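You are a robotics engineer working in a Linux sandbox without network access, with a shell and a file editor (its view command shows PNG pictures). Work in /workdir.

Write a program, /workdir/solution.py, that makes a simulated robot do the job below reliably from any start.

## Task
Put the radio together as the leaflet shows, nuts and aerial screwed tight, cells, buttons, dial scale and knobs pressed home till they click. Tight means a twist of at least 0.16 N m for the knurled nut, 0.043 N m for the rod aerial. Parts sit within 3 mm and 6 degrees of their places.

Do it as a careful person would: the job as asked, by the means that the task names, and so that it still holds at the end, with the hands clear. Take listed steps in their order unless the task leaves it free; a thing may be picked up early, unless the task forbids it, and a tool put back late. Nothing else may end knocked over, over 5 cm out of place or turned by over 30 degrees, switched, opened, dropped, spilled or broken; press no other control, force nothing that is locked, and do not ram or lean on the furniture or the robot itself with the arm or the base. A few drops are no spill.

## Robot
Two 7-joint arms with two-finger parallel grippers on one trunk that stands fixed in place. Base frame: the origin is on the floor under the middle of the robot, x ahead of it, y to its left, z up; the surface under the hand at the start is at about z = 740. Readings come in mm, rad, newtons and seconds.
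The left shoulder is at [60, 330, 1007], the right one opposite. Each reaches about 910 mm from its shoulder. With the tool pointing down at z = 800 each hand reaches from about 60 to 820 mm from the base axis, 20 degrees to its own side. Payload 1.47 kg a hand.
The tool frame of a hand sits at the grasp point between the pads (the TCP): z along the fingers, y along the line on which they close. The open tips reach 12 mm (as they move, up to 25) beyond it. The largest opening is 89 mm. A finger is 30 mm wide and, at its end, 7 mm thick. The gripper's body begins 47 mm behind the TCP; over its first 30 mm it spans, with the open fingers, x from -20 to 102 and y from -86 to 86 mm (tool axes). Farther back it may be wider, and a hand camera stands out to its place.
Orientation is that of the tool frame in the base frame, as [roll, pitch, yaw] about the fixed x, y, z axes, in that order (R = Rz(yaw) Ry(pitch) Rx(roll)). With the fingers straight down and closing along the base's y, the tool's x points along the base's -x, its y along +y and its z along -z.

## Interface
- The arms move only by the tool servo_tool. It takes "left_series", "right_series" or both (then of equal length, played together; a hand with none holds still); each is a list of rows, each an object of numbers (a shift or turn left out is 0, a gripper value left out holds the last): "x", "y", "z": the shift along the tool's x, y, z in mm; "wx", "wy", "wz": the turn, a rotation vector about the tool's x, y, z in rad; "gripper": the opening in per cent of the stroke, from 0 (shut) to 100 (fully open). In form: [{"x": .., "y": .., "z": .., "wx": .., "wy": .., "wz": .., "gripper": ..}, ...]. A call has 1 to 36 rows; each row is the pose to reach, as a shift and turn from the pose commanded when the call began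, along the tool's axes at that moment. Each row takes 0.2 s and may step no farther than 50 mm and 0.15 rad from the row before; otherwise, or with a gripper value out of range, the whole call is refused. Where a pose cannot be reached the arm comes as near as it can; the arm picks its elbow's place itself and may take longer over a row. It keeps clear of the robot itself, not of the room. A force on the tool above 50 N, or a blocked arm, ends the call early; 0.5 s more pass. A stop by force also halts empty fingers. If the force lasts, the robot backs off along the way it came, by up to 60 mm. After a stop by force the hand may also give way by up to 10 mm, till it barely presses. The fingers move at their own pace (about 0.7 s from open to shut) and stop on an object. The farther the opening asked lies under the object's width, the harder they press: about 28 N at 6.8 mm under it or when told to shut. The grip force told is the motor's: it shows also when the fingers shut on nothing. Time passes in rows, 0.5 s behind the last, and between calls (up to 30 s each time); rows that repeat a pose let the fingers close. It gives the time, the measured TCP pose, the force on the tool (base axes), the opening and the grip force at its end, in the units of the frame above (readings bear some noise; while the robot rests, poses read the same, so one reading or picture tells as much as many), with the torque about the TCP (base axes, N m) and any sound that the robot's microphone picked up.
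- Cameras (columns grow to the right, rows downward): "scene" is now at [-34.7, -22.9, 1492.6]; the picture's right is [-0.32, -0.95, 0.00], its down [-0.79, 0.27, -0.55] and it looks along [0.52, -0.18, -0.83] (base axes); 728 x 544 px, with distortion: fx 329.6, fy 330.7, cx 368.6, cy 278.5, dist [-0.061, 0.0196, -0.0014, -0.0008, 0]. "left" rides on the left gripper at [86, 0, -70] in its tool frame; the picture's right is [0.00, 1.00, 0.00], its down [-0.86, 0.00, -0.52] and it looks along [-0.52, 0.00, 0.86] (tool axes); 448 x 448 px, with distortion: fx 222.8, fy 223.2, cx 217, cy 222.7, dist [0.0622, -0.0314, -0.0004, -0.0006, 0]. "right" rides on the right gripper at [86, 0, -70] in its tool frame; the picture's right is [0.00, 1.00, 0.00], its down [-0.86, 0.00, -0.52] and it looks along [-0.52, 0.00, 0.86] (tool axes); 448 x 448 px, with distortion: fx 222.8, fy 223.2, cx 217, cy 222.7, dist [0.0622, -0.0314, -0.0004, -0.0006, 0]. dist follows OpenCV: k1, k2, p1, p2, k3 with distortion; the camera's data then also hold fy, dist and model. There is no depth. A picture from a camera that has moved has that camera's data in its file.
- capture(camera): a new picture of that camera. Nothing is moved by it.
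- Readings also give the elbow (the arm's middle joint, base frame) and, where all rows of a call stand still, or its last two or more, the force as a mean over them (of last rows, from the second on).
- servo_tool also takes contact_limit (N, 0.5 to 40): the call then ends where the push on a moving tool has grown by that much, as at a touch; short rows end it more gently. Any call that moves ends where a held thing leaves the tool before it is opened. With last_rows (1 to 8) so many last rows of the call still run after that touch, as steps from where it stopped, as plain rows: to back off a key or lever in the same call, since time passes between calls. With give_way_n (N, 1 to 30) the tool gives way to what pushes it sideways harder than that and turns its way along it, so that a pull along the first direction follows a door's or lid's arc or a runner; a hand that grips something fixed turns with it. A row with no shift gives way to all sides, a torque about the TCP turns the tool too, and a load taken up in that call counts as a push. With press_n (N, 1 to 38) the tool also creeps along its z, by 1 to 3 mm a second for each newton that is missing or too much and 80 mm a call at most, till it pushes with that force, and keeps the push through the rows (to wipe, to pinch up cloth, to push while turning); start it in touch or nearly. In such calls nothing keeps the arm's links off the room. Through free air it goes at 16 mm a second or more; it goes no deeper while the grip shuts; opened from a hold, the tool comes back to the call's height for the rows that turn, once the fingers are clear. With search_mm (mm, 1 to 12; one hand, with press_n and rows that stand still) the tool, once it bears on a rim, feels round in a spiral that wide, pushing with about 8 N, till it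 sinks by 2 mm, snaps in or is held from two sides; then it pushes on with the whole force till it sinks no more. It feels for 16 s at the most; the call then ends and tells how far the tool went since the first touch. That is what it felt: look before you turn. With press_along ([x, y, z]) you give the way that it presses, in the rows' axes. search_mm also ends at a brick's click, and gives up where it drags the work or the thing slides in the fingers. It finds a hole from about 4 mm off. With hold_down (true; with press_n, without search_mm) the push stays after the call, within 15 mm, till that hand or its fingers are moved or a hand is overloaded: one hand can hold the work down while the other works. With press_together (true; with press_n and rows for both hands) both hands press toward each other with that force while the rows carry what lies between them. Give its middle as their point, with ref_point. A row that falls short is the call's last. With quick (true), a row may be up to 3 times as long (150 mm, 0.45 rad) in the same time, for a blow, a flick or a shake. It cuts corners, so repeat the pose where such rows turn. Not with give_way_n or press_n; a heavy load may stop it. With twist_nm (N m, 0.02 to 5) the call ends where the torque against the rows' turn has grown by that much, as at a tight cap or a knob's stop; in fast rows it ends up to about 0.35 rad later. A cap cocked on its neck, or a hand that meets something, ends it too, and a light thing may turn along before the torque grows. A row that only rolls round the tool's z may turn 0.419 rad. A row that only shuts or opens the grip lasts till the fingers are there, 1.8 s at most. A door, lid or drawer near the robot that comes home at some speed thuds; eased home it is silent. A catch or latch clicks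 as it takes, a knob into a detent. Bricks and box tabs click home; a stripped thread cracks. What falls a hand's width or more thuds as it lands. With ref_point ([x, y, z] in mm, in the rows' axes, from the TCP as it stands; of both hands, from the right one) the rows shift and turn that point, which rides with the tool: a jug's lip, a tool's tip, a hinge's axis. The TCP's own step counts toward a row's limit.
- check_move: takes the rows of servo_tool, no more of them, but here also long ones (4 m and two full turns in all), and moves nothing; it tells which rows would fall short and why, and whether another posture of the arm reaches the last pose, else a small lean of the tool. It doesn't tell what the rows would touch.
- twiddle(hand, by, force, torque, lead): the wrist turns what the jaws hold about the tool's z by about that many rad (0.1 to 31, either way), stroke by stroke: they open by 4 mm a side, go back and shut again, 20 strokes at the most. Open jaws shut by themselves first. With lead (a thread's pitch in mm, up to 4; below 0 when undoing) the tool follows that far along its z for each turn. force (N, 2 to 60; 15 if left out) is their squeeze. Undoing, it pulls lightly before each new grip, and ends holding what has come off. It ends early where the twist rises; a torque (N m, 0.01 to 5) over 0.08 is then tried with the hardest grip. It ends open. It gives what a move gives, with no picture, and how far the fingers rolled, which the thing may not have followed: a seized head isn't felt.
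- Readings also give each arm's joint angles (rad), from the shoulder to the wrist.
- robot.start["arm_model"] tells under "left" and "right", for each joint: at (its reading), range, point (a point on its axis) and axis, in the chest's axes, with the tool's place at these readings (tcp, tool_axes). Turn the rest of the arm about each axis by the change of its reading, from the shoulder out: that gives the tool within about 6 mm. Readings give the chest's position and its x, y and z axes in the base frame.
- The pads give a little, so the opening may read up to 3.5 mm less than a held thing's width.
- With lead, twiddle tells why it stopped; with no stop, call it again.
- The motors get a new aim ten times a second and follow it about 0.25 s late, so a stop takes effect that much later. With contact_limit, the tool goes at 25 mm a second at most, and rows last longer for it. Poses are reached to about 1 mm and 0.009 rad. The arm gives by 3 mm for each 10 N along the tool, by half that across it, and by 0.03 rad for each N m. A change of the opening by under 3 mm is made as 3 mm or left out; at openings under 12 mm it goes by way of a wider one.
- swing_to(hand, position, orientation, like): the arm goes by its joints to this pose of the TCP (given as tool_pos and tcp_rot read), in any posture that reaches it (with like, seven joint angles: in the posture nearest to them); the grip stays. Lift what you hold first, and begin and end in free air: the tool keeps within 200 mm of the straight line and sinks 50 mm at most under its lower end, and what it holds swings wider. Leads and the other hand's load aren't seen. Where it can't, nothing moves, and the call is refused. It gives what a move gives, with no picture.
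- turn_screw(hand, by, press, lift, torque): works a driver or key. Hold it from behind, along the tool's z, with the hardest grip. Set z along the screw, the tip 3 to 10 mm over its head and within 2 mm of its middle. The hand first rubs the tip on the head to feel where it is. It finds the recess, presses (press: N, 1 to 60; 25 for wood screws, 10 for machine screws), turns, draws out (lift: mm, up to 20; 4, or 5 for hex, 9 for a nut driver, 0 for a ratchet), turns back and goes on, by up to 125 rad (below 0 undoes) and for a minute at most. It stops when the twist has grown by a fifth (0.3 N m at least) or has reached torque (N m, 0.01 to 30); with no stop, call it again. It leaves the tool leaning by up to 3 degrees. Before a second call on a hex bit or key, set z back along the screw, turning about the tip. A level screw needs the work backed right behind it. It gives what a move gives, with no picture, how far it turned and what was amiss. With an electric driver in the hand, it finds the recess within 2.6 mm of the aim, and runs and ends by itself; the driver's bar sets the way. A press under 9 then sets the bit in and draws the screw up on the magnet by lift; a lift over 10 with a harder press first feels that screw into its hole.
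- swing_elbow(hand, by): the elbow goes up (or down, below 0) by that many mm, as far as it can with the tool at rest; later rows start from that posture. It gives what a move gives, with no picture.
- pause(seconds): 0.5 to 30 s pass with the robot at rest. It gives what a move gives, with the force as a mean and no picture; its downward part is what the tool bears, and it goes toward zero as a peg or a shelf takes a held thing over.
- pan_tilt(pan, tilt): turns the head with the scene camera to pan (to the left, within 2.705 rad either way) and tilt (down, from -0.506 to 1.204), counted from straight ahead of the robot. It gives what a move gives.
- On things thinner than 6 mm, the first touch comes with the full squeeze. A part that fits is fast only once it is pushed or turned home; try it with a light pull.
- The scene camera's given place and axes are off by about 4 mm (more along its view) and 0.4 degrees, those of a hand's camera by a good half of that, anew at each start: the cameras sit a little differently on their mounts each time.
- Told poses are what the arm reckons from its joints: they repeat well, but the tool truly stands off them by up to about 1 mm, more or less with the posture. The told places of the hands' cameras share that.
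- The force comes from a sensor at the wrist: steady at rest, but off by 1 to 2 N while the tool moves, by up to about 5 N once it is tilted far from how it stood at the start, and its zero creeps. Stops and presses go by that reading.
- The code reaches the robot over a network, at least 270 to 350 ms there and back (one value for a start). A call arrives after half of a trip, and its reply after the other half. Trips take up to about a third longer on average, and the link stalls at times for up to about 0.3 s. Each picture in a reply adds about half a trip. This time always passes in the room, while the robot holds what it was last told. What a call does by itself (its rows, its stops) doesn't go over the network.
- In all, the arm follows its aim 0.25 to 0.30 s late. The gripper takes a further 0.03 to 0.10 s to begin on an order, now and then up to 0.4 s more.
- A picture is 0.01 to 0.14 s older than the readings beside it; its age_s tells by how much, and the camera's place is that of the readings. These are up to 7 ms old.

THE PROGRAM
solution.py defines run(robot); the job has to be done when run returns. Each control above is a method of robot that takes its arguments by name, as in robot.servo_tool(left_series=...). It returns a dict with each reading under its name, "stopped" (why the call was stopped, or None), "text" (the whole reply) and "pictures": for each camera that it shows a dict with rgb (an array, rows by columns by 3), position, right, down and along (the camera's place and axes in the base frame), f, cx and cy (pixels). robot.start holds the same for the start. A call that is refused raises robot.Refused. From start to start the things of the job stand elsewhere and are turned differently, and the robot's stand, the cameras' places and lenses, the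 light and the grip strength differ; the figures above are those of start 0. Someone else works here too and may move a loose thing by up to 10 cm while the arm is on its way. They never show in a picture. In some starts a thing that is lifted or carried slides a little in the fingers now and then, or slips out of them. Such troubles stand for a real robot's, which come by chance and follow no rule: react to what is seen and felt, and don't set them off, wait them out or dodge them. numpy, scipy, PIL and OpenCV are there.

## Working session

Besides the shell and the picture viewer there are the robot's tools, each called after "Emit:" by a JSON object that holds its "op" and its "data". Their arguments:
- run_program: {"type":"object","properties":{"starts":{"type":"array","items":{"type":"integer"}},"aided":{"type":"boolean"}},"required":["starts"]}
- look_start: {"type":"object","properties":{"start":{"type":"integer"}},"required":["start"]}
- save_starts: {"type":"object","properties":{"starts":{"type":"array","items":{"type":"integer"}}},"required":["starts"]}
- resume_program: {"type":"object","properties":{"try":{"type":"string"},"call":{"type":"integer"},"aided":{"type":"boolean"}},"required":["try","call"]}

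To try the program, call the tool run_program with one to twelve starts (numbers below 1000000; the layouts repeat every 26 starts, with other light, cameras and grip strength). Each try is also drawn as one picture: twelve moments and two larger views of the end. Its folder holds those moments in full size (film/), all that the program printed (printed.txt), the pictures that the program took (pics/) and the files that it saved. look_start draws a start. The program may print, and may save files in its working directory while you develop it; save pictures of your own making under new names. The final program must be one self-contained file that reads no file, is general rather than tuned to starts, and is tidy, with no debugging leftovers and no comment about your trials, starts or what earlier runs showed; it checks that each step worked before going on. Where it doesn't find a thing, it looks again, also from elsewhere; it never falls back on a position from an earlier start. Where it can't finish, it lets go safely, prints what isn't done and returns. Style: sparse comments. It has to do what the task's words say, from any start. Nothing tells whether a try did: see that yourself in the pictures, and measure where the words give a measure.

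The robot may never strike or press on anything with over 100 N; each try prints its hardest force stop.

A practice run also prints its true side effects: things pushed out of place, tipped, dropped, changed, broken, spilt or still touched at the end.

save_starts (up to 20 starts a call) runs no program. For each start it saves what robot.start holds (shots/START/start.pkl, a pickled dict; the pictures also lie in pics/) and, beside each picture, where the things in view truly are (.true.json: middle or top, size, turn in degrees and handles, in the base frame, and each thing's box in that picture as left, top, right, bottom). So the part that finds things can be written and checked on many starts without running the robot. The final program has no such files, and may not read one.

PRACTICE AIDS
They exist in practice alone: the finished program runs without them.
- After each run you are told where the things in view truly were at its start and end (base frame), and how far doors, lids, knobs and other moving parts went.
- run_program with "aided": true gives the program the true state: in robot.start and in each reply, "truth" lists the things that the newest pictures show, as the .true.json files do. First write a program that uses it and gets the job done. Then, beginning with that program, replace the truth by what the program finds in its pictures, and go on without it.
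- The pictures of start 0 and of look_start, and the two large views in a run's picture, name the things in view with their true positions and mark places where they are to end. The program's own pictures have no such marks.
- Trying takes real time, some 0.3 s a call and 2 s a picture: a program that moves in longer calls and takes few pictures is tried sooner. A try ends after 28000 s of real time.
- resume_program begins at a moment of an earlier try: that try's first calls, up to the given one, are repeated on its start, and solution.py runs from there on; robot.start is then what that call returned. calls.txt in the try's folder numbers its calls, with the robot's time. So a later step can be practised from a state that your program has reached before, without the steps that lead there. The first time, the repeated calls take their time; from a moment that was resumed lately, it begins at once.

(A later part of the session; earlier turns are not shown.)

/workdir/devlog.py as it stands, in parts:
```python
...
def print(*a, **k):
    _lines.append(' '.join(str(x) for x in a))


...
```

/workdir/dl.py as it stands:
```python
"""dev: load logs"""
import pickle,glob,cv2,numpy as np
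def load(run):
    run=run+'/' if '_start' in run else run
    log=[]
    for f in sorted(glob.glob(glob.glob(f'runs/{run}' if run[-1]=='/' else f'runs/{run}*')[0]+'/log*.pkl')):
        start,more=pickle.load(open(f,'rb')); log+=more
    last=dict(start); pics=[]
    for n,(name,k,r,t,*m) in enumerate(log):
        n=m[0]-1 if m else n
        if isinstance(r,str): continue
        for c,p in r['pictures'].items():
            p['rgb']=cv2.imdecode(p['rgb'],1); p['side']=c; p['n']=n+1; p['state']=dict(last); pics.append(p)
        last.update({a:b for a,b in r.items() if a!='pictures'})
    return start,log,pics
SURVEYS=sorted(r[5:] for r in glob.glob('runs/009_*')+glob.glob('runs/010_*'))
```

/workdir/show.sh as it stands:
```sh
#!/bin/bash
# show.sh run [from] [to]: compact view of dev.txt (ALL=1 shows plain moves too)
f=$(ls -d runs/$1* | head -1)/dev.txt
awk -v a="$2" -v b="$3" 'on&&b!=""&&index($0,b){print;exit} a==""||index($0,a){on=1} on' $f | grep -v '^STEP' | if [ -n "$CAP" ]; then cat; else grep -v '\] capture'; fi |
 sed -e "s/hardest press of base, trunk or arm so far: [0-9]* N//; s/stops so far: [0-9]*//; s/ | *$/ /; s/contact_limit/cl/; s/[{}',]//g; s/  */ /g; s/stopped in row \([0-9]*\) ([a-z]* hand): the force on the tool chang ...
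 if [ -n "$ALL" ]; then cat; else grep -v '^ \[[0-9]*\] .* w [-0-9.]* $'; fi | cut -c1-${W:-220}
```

```bash
cd /workdir && cat src/80_steps.py src/70_hand.py
```

```text
# ---------------------------------------------------------------- the leaflet

def spins(axis, count):
    return [turn(axis, 360 * k / count) for k in range(count)]


def holding(tip, width, azimuths=(0, 180), pitches=(0,)):
    """Tool poses in a part's frame that put the fingertips at a point."""
    return [tool_pose(tip, a, p) @ pose((0, 0, -fingertip(width))) for a in azimuths for p in pitches]


SYMMETRY = {'transformer': [A @ B for A in spins(Z, 2) for B in (np.eye(4), pose(21.8 * Z) @ turn(X, 180))],
            'handle': spins(Z, 2), 'speaker': spins(Z, 4), 'cell': spins(X, 36),
            'rod': [A @ B for A in spins(Z, 2) for B in spins(X, 36)], **{kind: spins(Z, 24) for kind in ROUND}}
DIAMETERS = {'red button': 16, 'yellow button': 16, 'blue button': 16, 'volume knob': 22, 'tuning knob': 28}
# Parts that are large enough for both hands at once: lying the wrong way, they are turned in the air.
PASSED = ('speaker', *BOARDS, 'handle', 'dial scale', 'aerial')

# Where a part can be pinched to move it about: the middle, the closing axis, the width and how deep the tips may go.
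PINCHES = {
    'transformer': [((0, 0, 13), Y, 13, 7), ((0, 0, 13), X, 24, 7)],
    'speaker': [((0, 0, 17), turn(Z, a)[:3, 0], 26.2, 3.7) for a in (0, 22, 45, 67)] + [((0, -19, 1.3), X, 58, 7)],
    'amplifier': [((0, 0, z), X, 44, 7) for z in (14, 30, 52)] + [((0, 0, 35), Z, 70, 7)],
    'tuner': [((0, 0, z), X, 56, 7) for z in (12, 24, 44)] + [((0, 0, 30), Z, 60, 7)],
    'cell': [((0, 0, 0), Y, 25.2, 7), ((0, 0, 0), X, 49.6, 7)], 'rod': [((0, 0, 0), Y, 12.8, 2.4), ((39, 0, 0), Y, 10, 2.4)],
    'cabinet': [((x, s * 44.15, 80), Y, 3.7, 10) for s in SIDES for x in (0, -30, 30)] + [((s * 87.15, 0, 78), X, 3.7, 12) for s in SIDES],
    'panel': [((0, -28, 15.5), Y, 23.3, 5), ((0, -28, 15.5), X, 73.3, 5)],
    'handle': [((0, 0, 34), Y, 15.6, 7), ((68, 0, 2), Y, 16.2, 7), ((70, 0, 2), Z, 4, 6.5)],
    'nut': [((0, 0, 8.5), Y, 22, 5)], 'dial scale': [((0, 0, 1.75), X, 68, 3), ((0, 0, 1.75), Y, 18, 3)], 'aerial': [((0, 0, 27), Y, 9, 6)],
    **{kind: [((0, 0, 7), Y, width, 5.5)] for kind, width in DIAMETERS.items()}}


class Step:
    """A part's place on the chassis or the panel, how it is held on the way there and how it is made fast.

    The part first meets the radio at the height 'entry' over its seat; the hand lets go 'short' of the seat.
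    A part that hides the radio from the camera is first held 'back' by so much."""

    def __init__(self, kind, base, seat, width, holds, entry, finish='set', short=0, turns=(np.eye(4),), play=5, back=0):
        self.kind, self.base, self.seat, self.width, self.holds = kind, base, seat, width, holds
        self.entry, self.finish, self.short, self.turns, self.play, self.back = entry, finish, short, turns, play, back
        self.thing, self.turned, self.urged, self.done = None, 0, False, False


def leaflet_steps():
    speaker = pose((-38, -35.35, 40)) @ turn(X, -90)
    cap = lambda kind, x, y, z, entry: Step(kind, 'panel', pose((x, y, z)), DIAMETERS[kind], holding((0, 3 * np.sign(y), 5), DIAMETERS[kind], (90, 270)), entry, 'press', 3, play=3.5)
    return [
        Step('transformer', 'chassis', pose((-42, 1, 11)), 13, holding((-4, 0, 14.5), 13, (0,)), 4, play=4),
        Step('speaker', 'chassis', speaker, 58, [inv(speaker) @ T for T in holding((-38, -34, 46), 58, (90, 270))], 31),
        Step('amplifier', 'chassis', pose((38, -3, 11)), 1.6, holding((0, 0, 54), 1.6), 26.5, play=7),
        Step('tuner', 'chassis', pose((40, -28, 11)), 1.6, holding((0, 0, 44), 1.6), 26.5, play=6),
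        *(Step('cell', 'chassis', pose((x, 25, 23.6)), 25.2, holding((-x / 10, 0, -3), 25.2, {-53: (0,), 0: (0, 180), 53: (180,)}[x], (0, -9)), 51, 'press', 10, [turn(X, -14)], 4) for x in CELL_XS),
        Step('rod', 'chassis', pose((0, 25, 56.6)), 12.8, holding((0, 0, -2.4), 12.8), 9),
        Step('cabinet', 'chassis', pose((0, 0, 6)), 3.7, [T for s in SIDES for T in holding((0, s * 44.15, 72), 3.7, pitches=(0, 15, 30))], 107),
        Step('panel', 'chassis', pose((0, 0, 88.8)), 23.3, holding((0, -28, 10.7), 23.3), 19, back=75),
        Step('handle', 'panel', pose((0, 0, 9.2)), 15.6, holding((0, 0, 28), 15.6), 15),
        *(Step('nut', 'panel', pose((x, 0, 12.9)), 22, holding((0, 0, 5.5), 22, (0,)), 11.3, 'screw', 6, spins(Z, 12)) for x in STUD_XS),
        *(cap(kind, x, 29, 10.2, 6.3) for kind, x in zip(CAPS, STEM_XS)),
        Step('dial scale', 'panel', pose((0, -28, 19.3)), 68, holding((0, 0, -0.5), 68, (90, 270)), 4, 'press', 2.5),
        cap('volume knob', -60, -28, 10, 10), cap('tuning knob', 60, -28, 10, 10),
        Step('aerial', 'panel', pose((44, 29, 11.3)), 9, holding((0, 0, 50), 9, (0,)), 7.7, 'screw', 5, spins(Z, 12))]


def leaning(tool):
    """Degrees by which a tool's fingers are off the plumb line."""
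    return np.arccos(np.clip(-tool[2, 2], -1, 1)) / DEG


def grounded(thing, R):
    """The pose with these axes that puts a part's middle over the origin and its lowest point level with it."""
    return pose(-R @ thing.shape.middle * (1, 1, 0) - Z * (thing.shape.corners @ R[2]).min(), R)


def ways_down(thing, grip):
    """The ways to set a held part down, best upright, each with its cost, the part's pose when let go and its pose at rest."""
    tool, ways = inv(grip), []
    y, tips = tool[:3, 1], apply(tool, box(-15.2, 15.2, -9, 9, 20, 24.5))
    for up, lean in itertools.product(UPS[thing.kind], (0, -10, 10, -20, 20, -32, 32)):
        if abs(up @ y) < 0.45 and (abs(lean) <= 20 or thing.kind in CAPS and up is Z):
            rest = align(up, Z)
            R = align(rest @ rot(y * lean * DEG) @ unit(up - y * (up @ y)), Z) @ rest
            if -30 <= np.arctan2(R[2] @ tool[:3, 0], -R[2] @ tool[:3, 2]) / DEG <= 60:
                T = grounded(thing, R)
                drop = max(0, -apply(T, tips)[:, 2].min() + 0.5)
                cost = (1 - up[2]) * (0.2 if thing.kind in PASSED else 6) + abs(lean) / 15 + drop / 1.5
                ways.append((cost, shifted(T, Z * drop), grounded(thing, rest)))
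    return sorted(ways, key=lambda way: way[0])


def loose_offers(thing):
    """Ways to pick a part up as it lies, with the fingers' low corner just over the ground or, for a thin part, on it."""
    offers, ground = [], lowest(thing)
    for S, (middle, axis, width, depth), sign in itertools.product(SYMMETRY.get(thing.kind, [np.eye(4)]), PINCHES[thing.kind], SIDES):
        part = thing.pose @ S
        middle, y = apply(part, middle), sign * part[:3, :3] @ axis
        if abs(y[2]) > 0.45 or sign < 0 and thing.kind in ROUND or thing.kind in ROLLERS and axis is X and part[2, 2] < 0.99:
            continue
        down, thin = unit(y * y[2] - Z), middle[2] < ground + 3
        for (degrees, shift), reach in itertools.product([(0, 0), (0, 9), (0, -9)] + ([] if thin else [(20, 0), (35, 0), (50, 0), (-12, 0), (-25, 0)]), {depth, 2.4}):
            R, pitch = np.c_[np.cross(y, down), y, down] @ rot(Y * degrees * DEG), abs(degrees) * DEG
            height = middle[2] - ground - (-1.3 if thin else 1.4) - abs(y[2]) * (width / 2 + 7)
            inside = min(reach, height / (np.cos(pitch) + np.sin(pitch)))
            aside = np.sign(degrees) * max(0, 15.2 - (height - inside * np.cos(pitch)) / np.sin(pitch)) if pitch else shift
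            tool = pose(middle, R) @ pose((aside, 0, inside - fingertip(width)))
            ways = ways_down(thing, inv(tool) @ part) if inside > 0.5 else []
            if ways:
                lever = np.linalg.norm((middle - thing.middle)[:2])
                offers.append((ways[0][0] + pitch + abs(shift) / 12 + 3 * abs(y[2]) + max(0, 4 - inside) / 2 + (depth - reach) / 10 + lever / 25, tool, part, width))
    return offers


def rough_offers(thing, square):
    """Ways to get just some of a part between the fingers, at every 30 degrees from a heading."""
    points, ground, offers = apply(thing.pose, thing.shape.face[:600]), lowest(thing), []
    for azimuth, pitch, shift in itertools.product(square + np.arange(0, 360, 30), (0, -6, -12, -25, 20, 35, 50), range(-40, 41, 4)):
        height = ground + 15.2 * abs(np.sin(pitch * DEG)) + (-1.0 if thing.middle[2] < ground + 3 else 1.0)
        tips = tool_pose(np.r_[thing.middle[:2], height] + turn(Z, azimuth)[:3, 0] * shift, azimuth, pitch)
        x, y, z = apply(inv(tips), points).T
        y = y[(np.abs(x) < 15.2) & (z < 0)]
        if len(y) > 0.12 * len(points) and (width := np.ptp(y)) < STROKE - 8:
            offers.append((2 - 2 * len(y) / len(points), tips @ pose((0, y.min() + width / 2, -fingertip(width))), thing.pose, width))
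    return offers


def meetings(step, seatings, grip, width):
    """The ways in which the right hand can join the left on a part: the cost, the hold and the part's symmetric turn."""
    left = apply(inv(grip), np.r_[WRIST.face, fingers(round(width + 16)).face[::2], fingers(round(width)).face[::2]])
    right = WRIST, fingers(round(step.width)), fingers(round(step.width + 18))
    return [(cost, hold, S) for cost, hold in seatings for S in SYMMETRY.get(step.kind, [np.eye(4)])[::1 + 2 * (step.kind in ROUND)]
            if all(shape.distance(apply(inv(S @ hold), left)).min() > 4 for shape in right)]


# ---------------------------------------------------------------- hands

Hold = collections.namedtuple('Hold', 'cost hand tool part width opening')


def upward(tool):
    """The way out of a grip that is closest to straight up."""
    return unit(Z - tool[:3, 1] * tool[2, 1])


class Hand(Arm):
    """An arm that knows the table: it keeps clear of things, looks at them and carries them."""

    def __init__(self, robot, side, world):
        self.world, self.held, self.grip, self.held_width, self.other = world, None, None, 0, None
        self.clicks, self.tare, self.askew = 0, np.zeros(3), False
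        super().__init__(robot, side)
        self.park = tool_pose((300, 430, 1060), 20) if side == 'left' else tool_pose((330, -640, 1060), -30)

    def read(self, reply):
        super().read(reply)
        self.clicks += any(sound in str(reply.get('heard')) for sound in ('snap', 'click'))
        self.leant = 'leant on' in reply['text']
        if self.held:
            self.held.pose = self.tool @ self.grip
        return reply

    def solve(self, targets, near=None, slack=0.15):
        """As for an arm, without the postures in which the wrist or the forearm would meet something."""
        angles, strain = super().solve(targets, near, slack)
        _, axes, points = self.forward(angles)
        low = np.flatnonzero(np.isfinite(strain) & (points[:, 5, 2] < TABLE + 270))
        for back, aside in ((0, -20), (0, 20), (80, 0), (160, 0)) if len(low) else ():
            room = self.world.distances(points[low, 5] - axes[low, 4] * back + axes[low, 5] * aside, self.world.besides(self.held))
            strain[low[room < 70 - 60 * slack]] = np.inf
        return angles, strain

    def body(self):
        return [Thing('hand', self.tool, shape) for shape in (fingers(round(max(self.width, 0))), WRIST)]

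    def surroundings(self, *without):
        return self.world.besides(self.held, *without) + (self.other.body() if self.other.held else [])

    def clearance(self, poses, opening=None, ignore=(), limit=30.0):
        shapes = fingers(round(max(self.width, 0) if opening is None else opening)), WRIST
        points = [shape.face for shape in shapes] + [shape.corners for shape in shapes]
        if self.held and opening is None:
            points += [apply(self.grip, self.held.shape.face[:800]), apply(self.grip, self.held.shape.corners)]
        points, things = np.concatenate(points).astype(np.float32), self.surroundings(*ignore)
        for T in poses:
            if limit > -2:
                limit = self.world.clearance(apply(T, points), things, limit)
        return limit

    def check_load(self, reply):
        if self.held and (self.width < self.held_width - max(1.0, min(4, self.held_width / 2)) or 'left the' in str(reply['stopped'])):
            self.call('pause', seconds=0.8)
            kind, self.held_width, self.askew = self.held.kind, self.width, self.width > 1
            self.held = self.held if self.askew else None
            raise Trouble(f'the {kind} has {"turned in" if self.askew else "slipped out of"} the {self.side} hand')

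    def check(self, reply):
        """Whether a free move got to its end; raises where it met something or the load is gone."""
        self.check_load(reply)
        if reply['stopped'] and 'left the' not in reply['stopped']:
            raise Trouble(f'the {self.side} hand was stopped: {reply["stopped"]}')
        return not reply['stopped']

    def glide(self, *targets, step=30, opening=None):
        poses = [T for A, B in zip((self.aim, *targets), targets) for T in between(A, B, step, 0.12)]
        if not self.check(self.servo(poses, opening)):
            self.check(self.servo(between(self.aim, targets[-1], step, 0.12), opening))

    def approach(self, target, opening=None):
        """A straight move that feels its way where room gets short."""
        poses = [self.aim, *between(self.aim, target)]
        room = [self.clearance([T], opening, limit=7) for T in poses]
        tight = next((k for k, free in enumerate(room) if free < room[0] - 2), None)
        if tight is None:
            return self.glide(target, step=35, opening=opening)
        print('  tight', np.round(room))  # dev
        self.glide(poses[tight - 1], opening=opening)
        if self.touch(target, 6) > 3:
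            self.glide(poses[tight - 1])
            raise Trouble(f'the {self.side} hand met something on its way')

    def creep(self, target):
        """A short move, with the arm's lag made up for."""
        if gap(self.aim, target)[0] > 12:
            raise Trouble('the place has moved away under the hand')
        self.glide(target, step=3)
        miss = step_between(self.tool, target) * (1, 1, 0, 0, 0, 0)
        if np.linalg.norm(miss) > 0.55:
            self.glide(nudged(self.aim, 0.8 * miss))

    def open_to(self, opening):
        if abs(self.width - opening) > 1.5:
            self.servo([self.aim], opening)

    def posture(self, target):
        """Joint angles for a pose, near the present ones where that strains the arm no more than need be."""
        (fresh, fresh_strain), (near, near_strain) = self.solve(target, None, 0.28), self.solve(target, self.joints, 0.28)
        if np.isinf(min(fresh_strain[0], near_strain[0])):
            raise Trouble(f'the {self.side} hand cannot reach {target[:3, 3].round()}')
        return near[0] if near_strain[0] < fresh_strain[0] + 0.5 else fresh[0]

    def raised(self, T, joints, height):
        """The pose lifted to a height and moved in or out as far as reach asks, with its joint angles."""
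        if T[2, 3] >= height:
            return T, joints
        inward = (self.shoulder - T[:3, 3]) * (1, 1, 0)
        inward = unit(inward) * np.sign(np.linalg.norm(inward) - 450)
        poses = [shifted(T, Z * (height - T[2, 3]) + inward * d) for d in (0, 15, 30, 50, 80, 120)]
        angles, strain = self.solve(poses, joints)
        best = np.argmin(strain + 0.1 * np.arange(len(poses)))
        return poses[best], angles[best]

    def route(self, target, goal, height):
        """The poses and joint angles by which to swing to a target at a height, and the tool's path through them."""
        (A, start), (B, end) = stops = [self.raised(self.tool, self.joints, height), self.raised(target, goal, height)]
        middle = self.forward((start + end)[None] / 2)[0][0]
        if np.linalg.norm((middle - (A + B) / 2)[:3, 3]) > 110:
            stops.insert(1, self.raised(middle, (start + end) / 2, height))
        angles = [np.linspace(a, b, 3 + int(np.abs(b - a).max() * 5 + gap(S, T)[0] / 25)) for (S, a), (T, b) in zip(stops, stops[1:])]
        return stops, self.forward(np.concatenate(angles))[0]

    def go(self, target):
        """Moves to a pose in free air, over whatever stands in the way."""
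        goal = self.posture(target)
        if not self.other.held and np.linalg.norm(self.other.tool[:3, 3] - target[:3, 3]) < 500 and target is not self.park:
            self.other.rest()
        margin = min(12, self.clearance([self.tool, target]) - 1.5)
        if np.abs(goal - self.joints).max() < 0.5 and self.clearance(between(self.tool, target)) > margin:
            return self.approach(target)
        for height in range(870, 1100, 30):
            ((A, _), *stops), path = self.route(target, goal, height)
            B, free = stops[-1][0], self.clearance(path) > 22
            if free and self.clearance(between(self.tool, A, 15) + between(B, target, 15)) > margin:
                break
        free or print('  UNFREE')  # dev
        if not free:
            stops, path = stops[-1:], []
        if A is not self.tool:
            self.approach(A)
        try:
            for T, joints in stops:
                self.check(self.swing(T, joints))
        except Refusal:
            self.glide(*path[1:-1], B)
        if B is not target:
            self.approach(target)

    def rest(self):
        if gap(self.tool, self.park)[0] > 20:
            self.go(self.park)

    def look(self, target=None):
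        if target is not None:
            self.go(target)
        view = View(self, self.robot.capture(camera=self.side)['pictures'][self.side])
        self.tool = view.tool
        if self.held:
            self.held.pose = self.tool @ self.grip
        return view

    def viewpoints(self, point, distance, pitches, ignore):
        """Reachable poses with the point in the clear half of the picture, the handiest first, each with its line of sight."""
        poses = [tool_pose(point, a, p) @ pose(-MOUNT[:3, 3] - distance * unit(np.array([-0.38, 0, 1]))) for p in pitches for a in range(0, 360, 30)]
        angles, strain = self.solve(poses)
        cost = strain + 0.08 * np.abs(angles - self.joints).max(1)
        for k in np.argsort(cost)[:np.isfinite(cost).sum()]:
            eye = (poses[k] @ MOUNT)[:3, 3]
            blocked = any(thing.shape.hides(apply(inv(thing.pose), [point]), apply(inv(thing.pose), eye))[0] for thing in self.world.besides(*ignore))
            if not blocked and self.clearance([poses[k]]) > 15:
                yield poses[k], unit(eye - point)

    def look_round(self, point, distance, count, ignore, pitches=(0, 25, 50)):
        """Yields a growing list of pictures of a point, each from another side."""
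        views, sights = [], []
        for _ in range(count):
            options = self.viewpoints(point, distance, pitches, ignore)
            target, sight = next(((T, s) for T, s in options if all(s @ other < 0.91 for other in sights)), (None, Z))
            if target is not None or not views:
                views.append(self.look(target))
                sights.append(sight)
                yield views

    def best_hold(self, offers, near=None, suits=None, ignore=()):
        """The best of (cost, tool pose, part pose, width) that is in reach, has room for the fingers and has not failed twice, or None."""
        if not offers:
            return None
        angles, strain = self.solve([offer[1] for offer in offers])
        costs = strain + [cost + (self.world.doubt * RANDOM.random() if near is None else min(sum(gap(near, tool)), 40) / 16) for cost, tool, _, _ in offers]
        failed = np.array([sum(np.less(gap(offer[1], T), (8, 18)).all() for T in self.world.failures) for offer in offers])
        costs += np.where(failed < 2, 2.0 * failed, np.inf)
        best, least = None, np.inf
        for k in np.argsort(costs)[:200]:
            if costs[k] >= least:
                break
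            _, tool, part, width = offers[k]
            if suits and not suits(inv(tool) @ part, width):
                continue
            for play in (18, 10, 6):
                opening = min(width + play, STROKE)
                way = [shifted(tool, upward(tool) * d) for d in (6, 18, 36, 60)]
                room = self.clearance(way, opening, ignore, 2.5 * self.clearance([tool], opening, ignore, 1.2))
                cost = costs[k] + (18 - play) / 12 + (3 - room) / 2 + 8 * (room < 0.5)
                if room > -2 and cost < least and np.isfinite(self.solve(way[-1], angles[k])[1][0]):
                    best, least = Hold(cost, self, tool, part, width, opening), cost
                if room > 2.5:
                    break
        return best

    def touch(self, target, force, step=5.0):
        """Moves slowly in a straight line till a touch; returns how far short of the target it ended.

        A stop that leaves no force on the tool counts only once the hand gets no farther."""
        way, self.tare, short = unit(target[:3, 3] - self.aim[:3, 3]), self.force, np.inf
        while True:
            reply = self.servo(between(self.aim, target, step), contact_limit=force)
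            self.check_load(reply)
            before, short = short, (target[:3, 3] - self.tool[:3, 3]) @ way
            if self.leant:
                return np.inf
            if not reply['stopped'] or short < 2.5 or short > before - 1.5 or (self.tare - self.force) @ way > 1.5:
                return short

    def push_way(self):
        """The way to press for a plumb force, since the arm gives outward under load."""
        return unit(0.4 * unit((self.shoulder - self.aim[:3, 3]) * (1, 1, 0)) - Z)

    def bear_down(self, poses, force):
        return self.servo(poses, press_n=force, press_along=(self.push_way() @ self.aim[:3, :3]).tolist())

    def ease_off(self):
        """Takes back a push, which outlasts its call."""
        for _ in range(4):
            if self.force[2] > 2.5:
                self.servo([shifted(self.aim, -(0.55 * self.force[2] + 1) * self.push_way())])

    def close_on(self, thing, hold):
        """Shuts the fingers, which centre and square the part between them."""
        self.servo([self.aim] * 2, 0)
        if not -3.5 < self.width - hold.width < 2.5:
            raise Trouble(f'the fingers found {self.width} mm, not the {thing.kind}')
        grip = inv(hold.tool) @ hold.part
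        miss = step_between(np.eye(4), inv(self.tool) @ hold.tool) * (1, 0, 1, 0, 1, 0)
        self.held, self.grip, self.held_width = thing, nudged(np.eye(4), miss) @ grip, self.width
        thing.pose = self.tool @ self.grip

    def lift(self):
        """Lifts what the fingers have closed on, after a light pull where it might be fast to the radio."""
        start, up, thing = self.aim, upward(self.aim), self.held
        if self.world.ground(thing.middle, thing.kind) > ALOFT:
            self.glide(shifted(start, up * 4))
            print('  pull', self.tare[2] - self.force[2])  # dev
            if self.tare[2] - self.force[2] > (3.7 if thing.kind in ('cabinet', 'panel') else 2.4):
                self.glide(start)
                self.let_go(self.width + 5)
                self.glide(shifted(start, up * 50))
                raise Stuck(f'the {thing.kind} is fast to the radio')
        self.glide(*(shifted(start, up * height) for height in (4, 12, 40)))

    def let_go(self, opening):
        self.held, self.askew = None, False
        self.servo([self.aim] * 2, opening)
```

```bash
cd /workdir && ls runs/046_start88*/ runs/046_start88*/film; ls runs/046_start88*/pics | tail -5; cat dz.py g6.py; cat build.py
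```

```text
runs/046_start88/:
calls.txt
dev.txt
film
film.png
log.pkl
log1.pkl
pics
printed.txt
records.pkl
solution.py
states.pkl

runs/046_start88/film:
00_0s.png
01_36s.png
02_111s.png
03_157s.png
04_222s.png
05_310s.png
06_427s.png
07_589s.png
08_805s.png
09_1036s.png
10_1215s.png
11_1380s.png
664_right.png
666_right.json
666_right.png
669_right.json
669_right.png
"""dev: load the sources and logs"""
import time,json,sys,glob,pickle
for _f in sorted(glob.glob('src/*.py')): exec(compile(open(_f).read(),_f,'exec'))
import dl
from PIL import Image
np.set_printoptions(precision=2,suppress=True,linewidth=200)
class FakeRobot:
    class Refused(Exception): pass
    def __init__(s,start): s.start=start
def views_of(run,sel=None):
    start,log,pics=dl.load(run); r=FakeRobot(start); arms={s:Arm(r,s) for s in ('left','right')}; vs=[]
    for p in pics[:sel]:
        if p['side']=='scene': continue
        a=arms[p['side']]; a.read(p['state']); v=View(a,p); v.n=p['n']; vs.append(v)
    return arms,vs
NAMES={'radio chassis':'chassis','transformer':'transformer','square speaker':'speaker','amplifier board':'amplifier','tuner board':'tuner','ferrite rod':'rod','radio cabinet':'cabinet','control panel':'panel','carrying handle':'handle','radio cell':'cell','knurled nut':'nut','red band button':'red button','yellow band button':'yellow button','blue band button':'blue button'}
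def truth(s):
    out=[]
    for c in ('scene','right','left'):
        for t in json.load(open(f'shots/{s%26}/pics/000_{c}.true.json'))['things']:
            k=(NAMES.get(t['name'],t['name']),tuple(t['centre']),t['yaw'],t['tilt'])
            if k not in out: out.append(k)
    return out
def truth_things(s,flat=True):
    out=[]
    for kind,c,yaw,tilt in truth(s):
        if flat and abs(tilt-(90 if kind=='speaker' else 0))>3.5: continue
        th=Thing(kind); R=turn(Z,yaw); th.pose=pose(c)@R@pose(-th.shape.middle); out.append(th)
    return out
def overlay(v,things,s=3,gain=1.2,pad=8,others=(),whole=False,rotate=False):
    u=[v.project(apply(t.pose,t.shape.edge[v.visible_edges(t.shape,t.pose,[o for o in (*things,*others) if o is not t])])) for t in things]
    u=np.concatenate(u) if u else np.zeros((0,2))
    if whole or not len(u): a,b=np.array([0,0]),np.array([448,400])
    else: a=np.maximum(u.min(0).astype(int)-pad,0); b=np.minimum(u.max(0).astype(int)+pad,448)
    if s>20: s=s/max(b-a)
    im=cv2.resize(v.rgb[a[1]:b[1],a[0]:b[0]],None,fx=s,fy=s,interpolation=cv2.INTER_CUBIC); im=np.clip(im*gain,0,255).astype(np.uint8)
    for q in ((u-a+.5)*s-.5): cv2.circle(im,tuple(np.round(q*16).astype(int).tolist()),int(min(12,4+3*s)),(0,255,255),-1,cv2.LINE_AA,4)
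    return im[::-1,::-1] if rotate else im
def sheet(ims,out='tmp/a.png',width=1800):
    x=y=h=0;W=np.zeros((6000,width,3),np.uint8)
    for im in ims:
        im=im[:,:width]
        if x+im.shape[1]>width: x=0;y+=h+2;h=0
        W[y:y+im.shape[0],x:x+im.shape[1]]=im; x+=im.shape[1]+2;h=max(h,im.shape[0])
    Image.fromarray(W[:y+h]).save(out)
def label(im,text):
    im=np.ascontiguousarray(im); cv2.putText(im,str(text),(2,12),0,.42,(255,0,255),1,cv2.LINE_AA); return im
def replay(run,ns):
    """views with the world and mount as they were when each was taken"""
    start,log,pics=dl.load(run); r=FakeRobot(start); w=World(); arms={s:Hand(r,s,w) for s in('left','right')}; vs=[]
    arms['left'].other,arms['right'].other=arms['right'],arms['left']
    for p in pics:
        a=arms[p['side']]
        if p['n'] in ns or a.cast is None:
            a.read(p['state']); v=View(a,p); v.n=p['n']
            if p['n'] in ns:
                vs.append(v); a.mount=p['mount']
                for t,(k,T,m) in zip(w.things,p['things']): t.pose,t.mounted=T,m
                if w.things[0].pose is not None: w.table=w.things[0].pose[:2,3]+(36,-263)
                if w.things[2].mounted and w.things[2].pose is None: w.things[4].shape=shape_of('case')
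    return w,arms,vs
def restore(run,key):
    start,states=pickle.load(open(f'runs/{run}/states.pkl','rb')); s=states[key]; job=Job(FakeRobot(start)); things=job.world.things; job.world.table=s['table']
    for th,(_,T,m,q) in zip(things,s['things']): th.pose,th.mounted,th.quality=T,m,q
    if job.world.first('cabinet').mounted: job.world.first('chassis').shape=shape_of('case')
    for st,k in zip(job.steps,s['steps']): st.thing=things[k]
    for h in job.hands: h.__dict__.update(s['hands'][h.side]); h.held=None if h.held is None else things[h.held]; h.read(s['last'])
    return job
from dz import *
job=restore('044_start89','16r2'); th=job.steps[16].thing; w=job.world
def show(h): return None if h is None else (h.hand.side,round(h.cost,1),h.width,h.opening,round(leaning(h.tool)))
print(show(job.loose_hold(th)), show(job.rough_hold(th)))
if len(sys.argv)>1:
  rng=np.random.default_rng(1)
  for idx in map(int,sys.argv[1:]):
    ok=n=0;t=time.time()
    for run in ('044_start96','044_start92','044_start95','044_start98','044_start99'):
        job=restore(run,str(idx)); w=job.world; st=job.steps[idx]; th=st.thing; ch=w.first('chassis'); w.doubt=1
        k=0
        while k<8:
            R=rot(Z*rng.uniform(0,6.3))@align(UPS[th.kind][rng.integers(len(UPS[th.kind])) if th.kind!='dial scale' else 0],Z)
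            p=apply(ch.pose,np.r_[rng.uniform(-1,1,2)*(150,110),0]); p[2]=TABLE
            th.pose=pose(p)@grounded(th,R)
            pts=apply(th.pose,th.shape.face[:300])
            d=ch.shape.distance(apply(inv(ch.pose),pts+10*Z)).min()
            if not(0<d<12) or w.room(pts,th).min()<0: continue
            k+=1;n+=1; h=job.loose_hold(th); r=h or job.rough_hold(th); ok+=r is not None
            print('.' if r is None else 'd' if h is None else 'x' if h.cost>8 else 'o',end='',flush=True)
        print(end=' ')
    print(th.kind,ok,'/',n,round(time.time()-t))
"""build.py final | build.py [until] [run state] [experiment file]"""
import sys,glob,pickle,zlib,base64
src=''.join(open(f).read() for f in sorted(glob.glob('src/*.py')))
a=sys.argv[1:]
if a[:1]==['final']:
    src=''.join(l for l in src.splitlines(True) if not l.rstrip().endswith('# dev'))
else:
    resume=None
    if len(a)>2 and a[1]!='-':
        run=sorted(glob.glob(f'runs/{a[1]}*'))[0]
        start,states=pickle.load(open(run+'/states.pkl','rb')); s=dict(states[a[2]],start=start,step=int(a[2].split('r')[0].rstrip('h')),again='r' in a[2])
        resume=base64.b64encode(zlib.compress(pickle.dumps(s))).decode(); print('resume',run,'call',s['n'])
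    src+=f'\n\nUNTIL = {a[0] if a else 99}\nRESUME = {resume!r}\n'+open('devlog.py').read()+(open(a[3]).read() if len(a)>3 else '')
open('solution.py','w').write(src); compile(src,'solution.py','exec')
```

```bash
cd /workdir && CAP=1 ALL=1 ./show.sh 046_start88 "=== 12" "no hand" | cut -c1-170; python3 -c "
import pickle
s,st=pickle.load(open('runs/046_start88/states.pkl','rb')); print(list(st))"; cat ov.py
```

```text
=== 12 nut at call 477
 [478] 1014.8 servo r 1 g40 [540.7 -209.2 904.1] F [-0.2 0.5 0.2] w 39.6 
 [479] 1016.1 servo r 1 [541.6 -209.0 931.3] F [0.0 0.3 0.3] w 39.6 
 [480] 1020.4 swing r [681.5 -191.2 930.3] F [-0.2 1.1 0.5] w 39.6 
 [481] 1022.0 servo r 3 [710.6 -184.6 860.7] F [-0.4 0.7 0.2] w 39.6 
 [482] capture right
nut: the right hand cannot reach [707. -117. 818.]
 [483] 1024.4 servo r 3 [681.5 -191.3 930.3] F [0.0 0.4 0.4] w 39.6 
 [484] 1026.0 swing r [690.9 -116.8 930.2] F [-0.8 0.5 0.5] w 39.6 
 [485] 1027.0 servo r 1 [691.3 -116.6 923.6] F [-0.2 0.4 0.8] w 39.6 
 [486] capture right
 locate nut True 0.63 [697.44 -122.15 747.86] moved [0.78 -2.22 -2.14] tilt 14.2 
 fetch nut 
 [487] 1035.5 swing r [665.0 -83.4 900.5] F [-0.5 0.5 0.6] w 39.6 
 [488] 1037.4 servo r 1 [665.0 -83.7 869.5] F [-0.3 0.5 0.8] w 39.6 
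 [489] capture right
 [490] 1040.2 servo r 3 [710.3 -126.3 817.6] F [-0.4 0.4 0.9] w 39.6 
 [491] capture right
 locate nut True 0.83 [696.4 -120.64 748.08] moved [-1.03 1.51 0.22] tilt 17.1 
 [492] 1043.0 servo r 1 g40 [703.8 -127.8 797.8] F [-0.5 0.4 0.4] w 39.6 
 [493] 1045.0 servo r 6 cl: 5 [699.3 -122.7 770.4] F [-0.3 0.4 0.6] w 39.6 
 [494] 1047.5 servo r 2 g0 [699.9 -123.5 770.9] F [1.3 1.1 2.3] w 21.2 
 [495] 1049.1 servo r 3 [705.5 -130.2 808.5] F [-0.4 0.6 0.3] w 21.2 
 [496] 1051.1 servo r 3 [705.7 -130.7 900.4] F [-0.3 0.6 1.1] w 21.2 
 [497] 1053.4 swing r [627.5 -114.7 933.3] F [-0.3 1.4 2.5] w 0.0 heard: thud | stopped (right hand): the held thing left the tool the measured one
 [498] 1055.0 pause r seconds: 0.8 [628.0 -116.2 930.2] F [-0.6 0.6 0.8] w 0.0 
nut: the nut has slipped out of the right hand
 [499] 1057.2 servo r 6 [590.7 -56.9 917.5] F [0.3 0.8 0.7] w 0.0 
 [500] capture right
 locate nut False
 [501] 1060.3 servo r 4 [560.1 -4.2 875.4] F [-0.1 0.5 0.8] w 0.0 
 [502] capture right
 locate nut True 0.45 [559.7 -183.6 750.35] moved [-64.55 -68.28 -7.65] tilt 162.2 
 locate nut True 0.55 [559.72 -183.61 750.31] moved [-64.53 -68.3 -7.69] tilt 162.2 BARE
 fetch nut 
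 [503] 1068.1 servo r 6 [559.5 -121.8 824.1] F [0.2 0.7 0.8] w 0.0 
 [504] capture right
 locate nut True 0.67 [559.4 -183.79 749.91] moved [-0.32 -0.18 -0.4] tilt 161.1 
 fetch nut 
 fetch nut ANYHOW
nut: no hand can get at the nut
['0', '0h', '0r1', '1', '1h', '2', '2h', '3', '3h', '4', '4h', '5', '5h', '6', '6h', '7', '7h', '8', '8h', '9', '9h', '9r1', '10', '10h', '11', '11h', '12', '12r1', '12r2', '12r3', '12r4', '12r5', '12r6', '12r7', '12r8', '12r9', '12r10', '12r11']
"""ov.py run n[:kinds] ... : overlays of the believed poses (as of the next capture if +) on logged pictures"""
from dz import *
run=sys.argv[1]; ims=[]; size=int(sys.argv[2])
for a in sys.argv[3:]:
    n,*k=a.split(':'); w,arms,vs=replay(run,(int(n),)); v=vs[0]; kinds=k[0].split(',') if k else []
    ths=[t for t in w.besides() if any(t.kind.startswith(x) for x in kinds) and v.shows(t.middle,t.shape.radius)]
    ims.append(label(overlay(v,ths,size if ths else size/448,others=[t for t in w.besides() if t not in ths],whole=not ths,pad=14),n))
sheet(ims)
```

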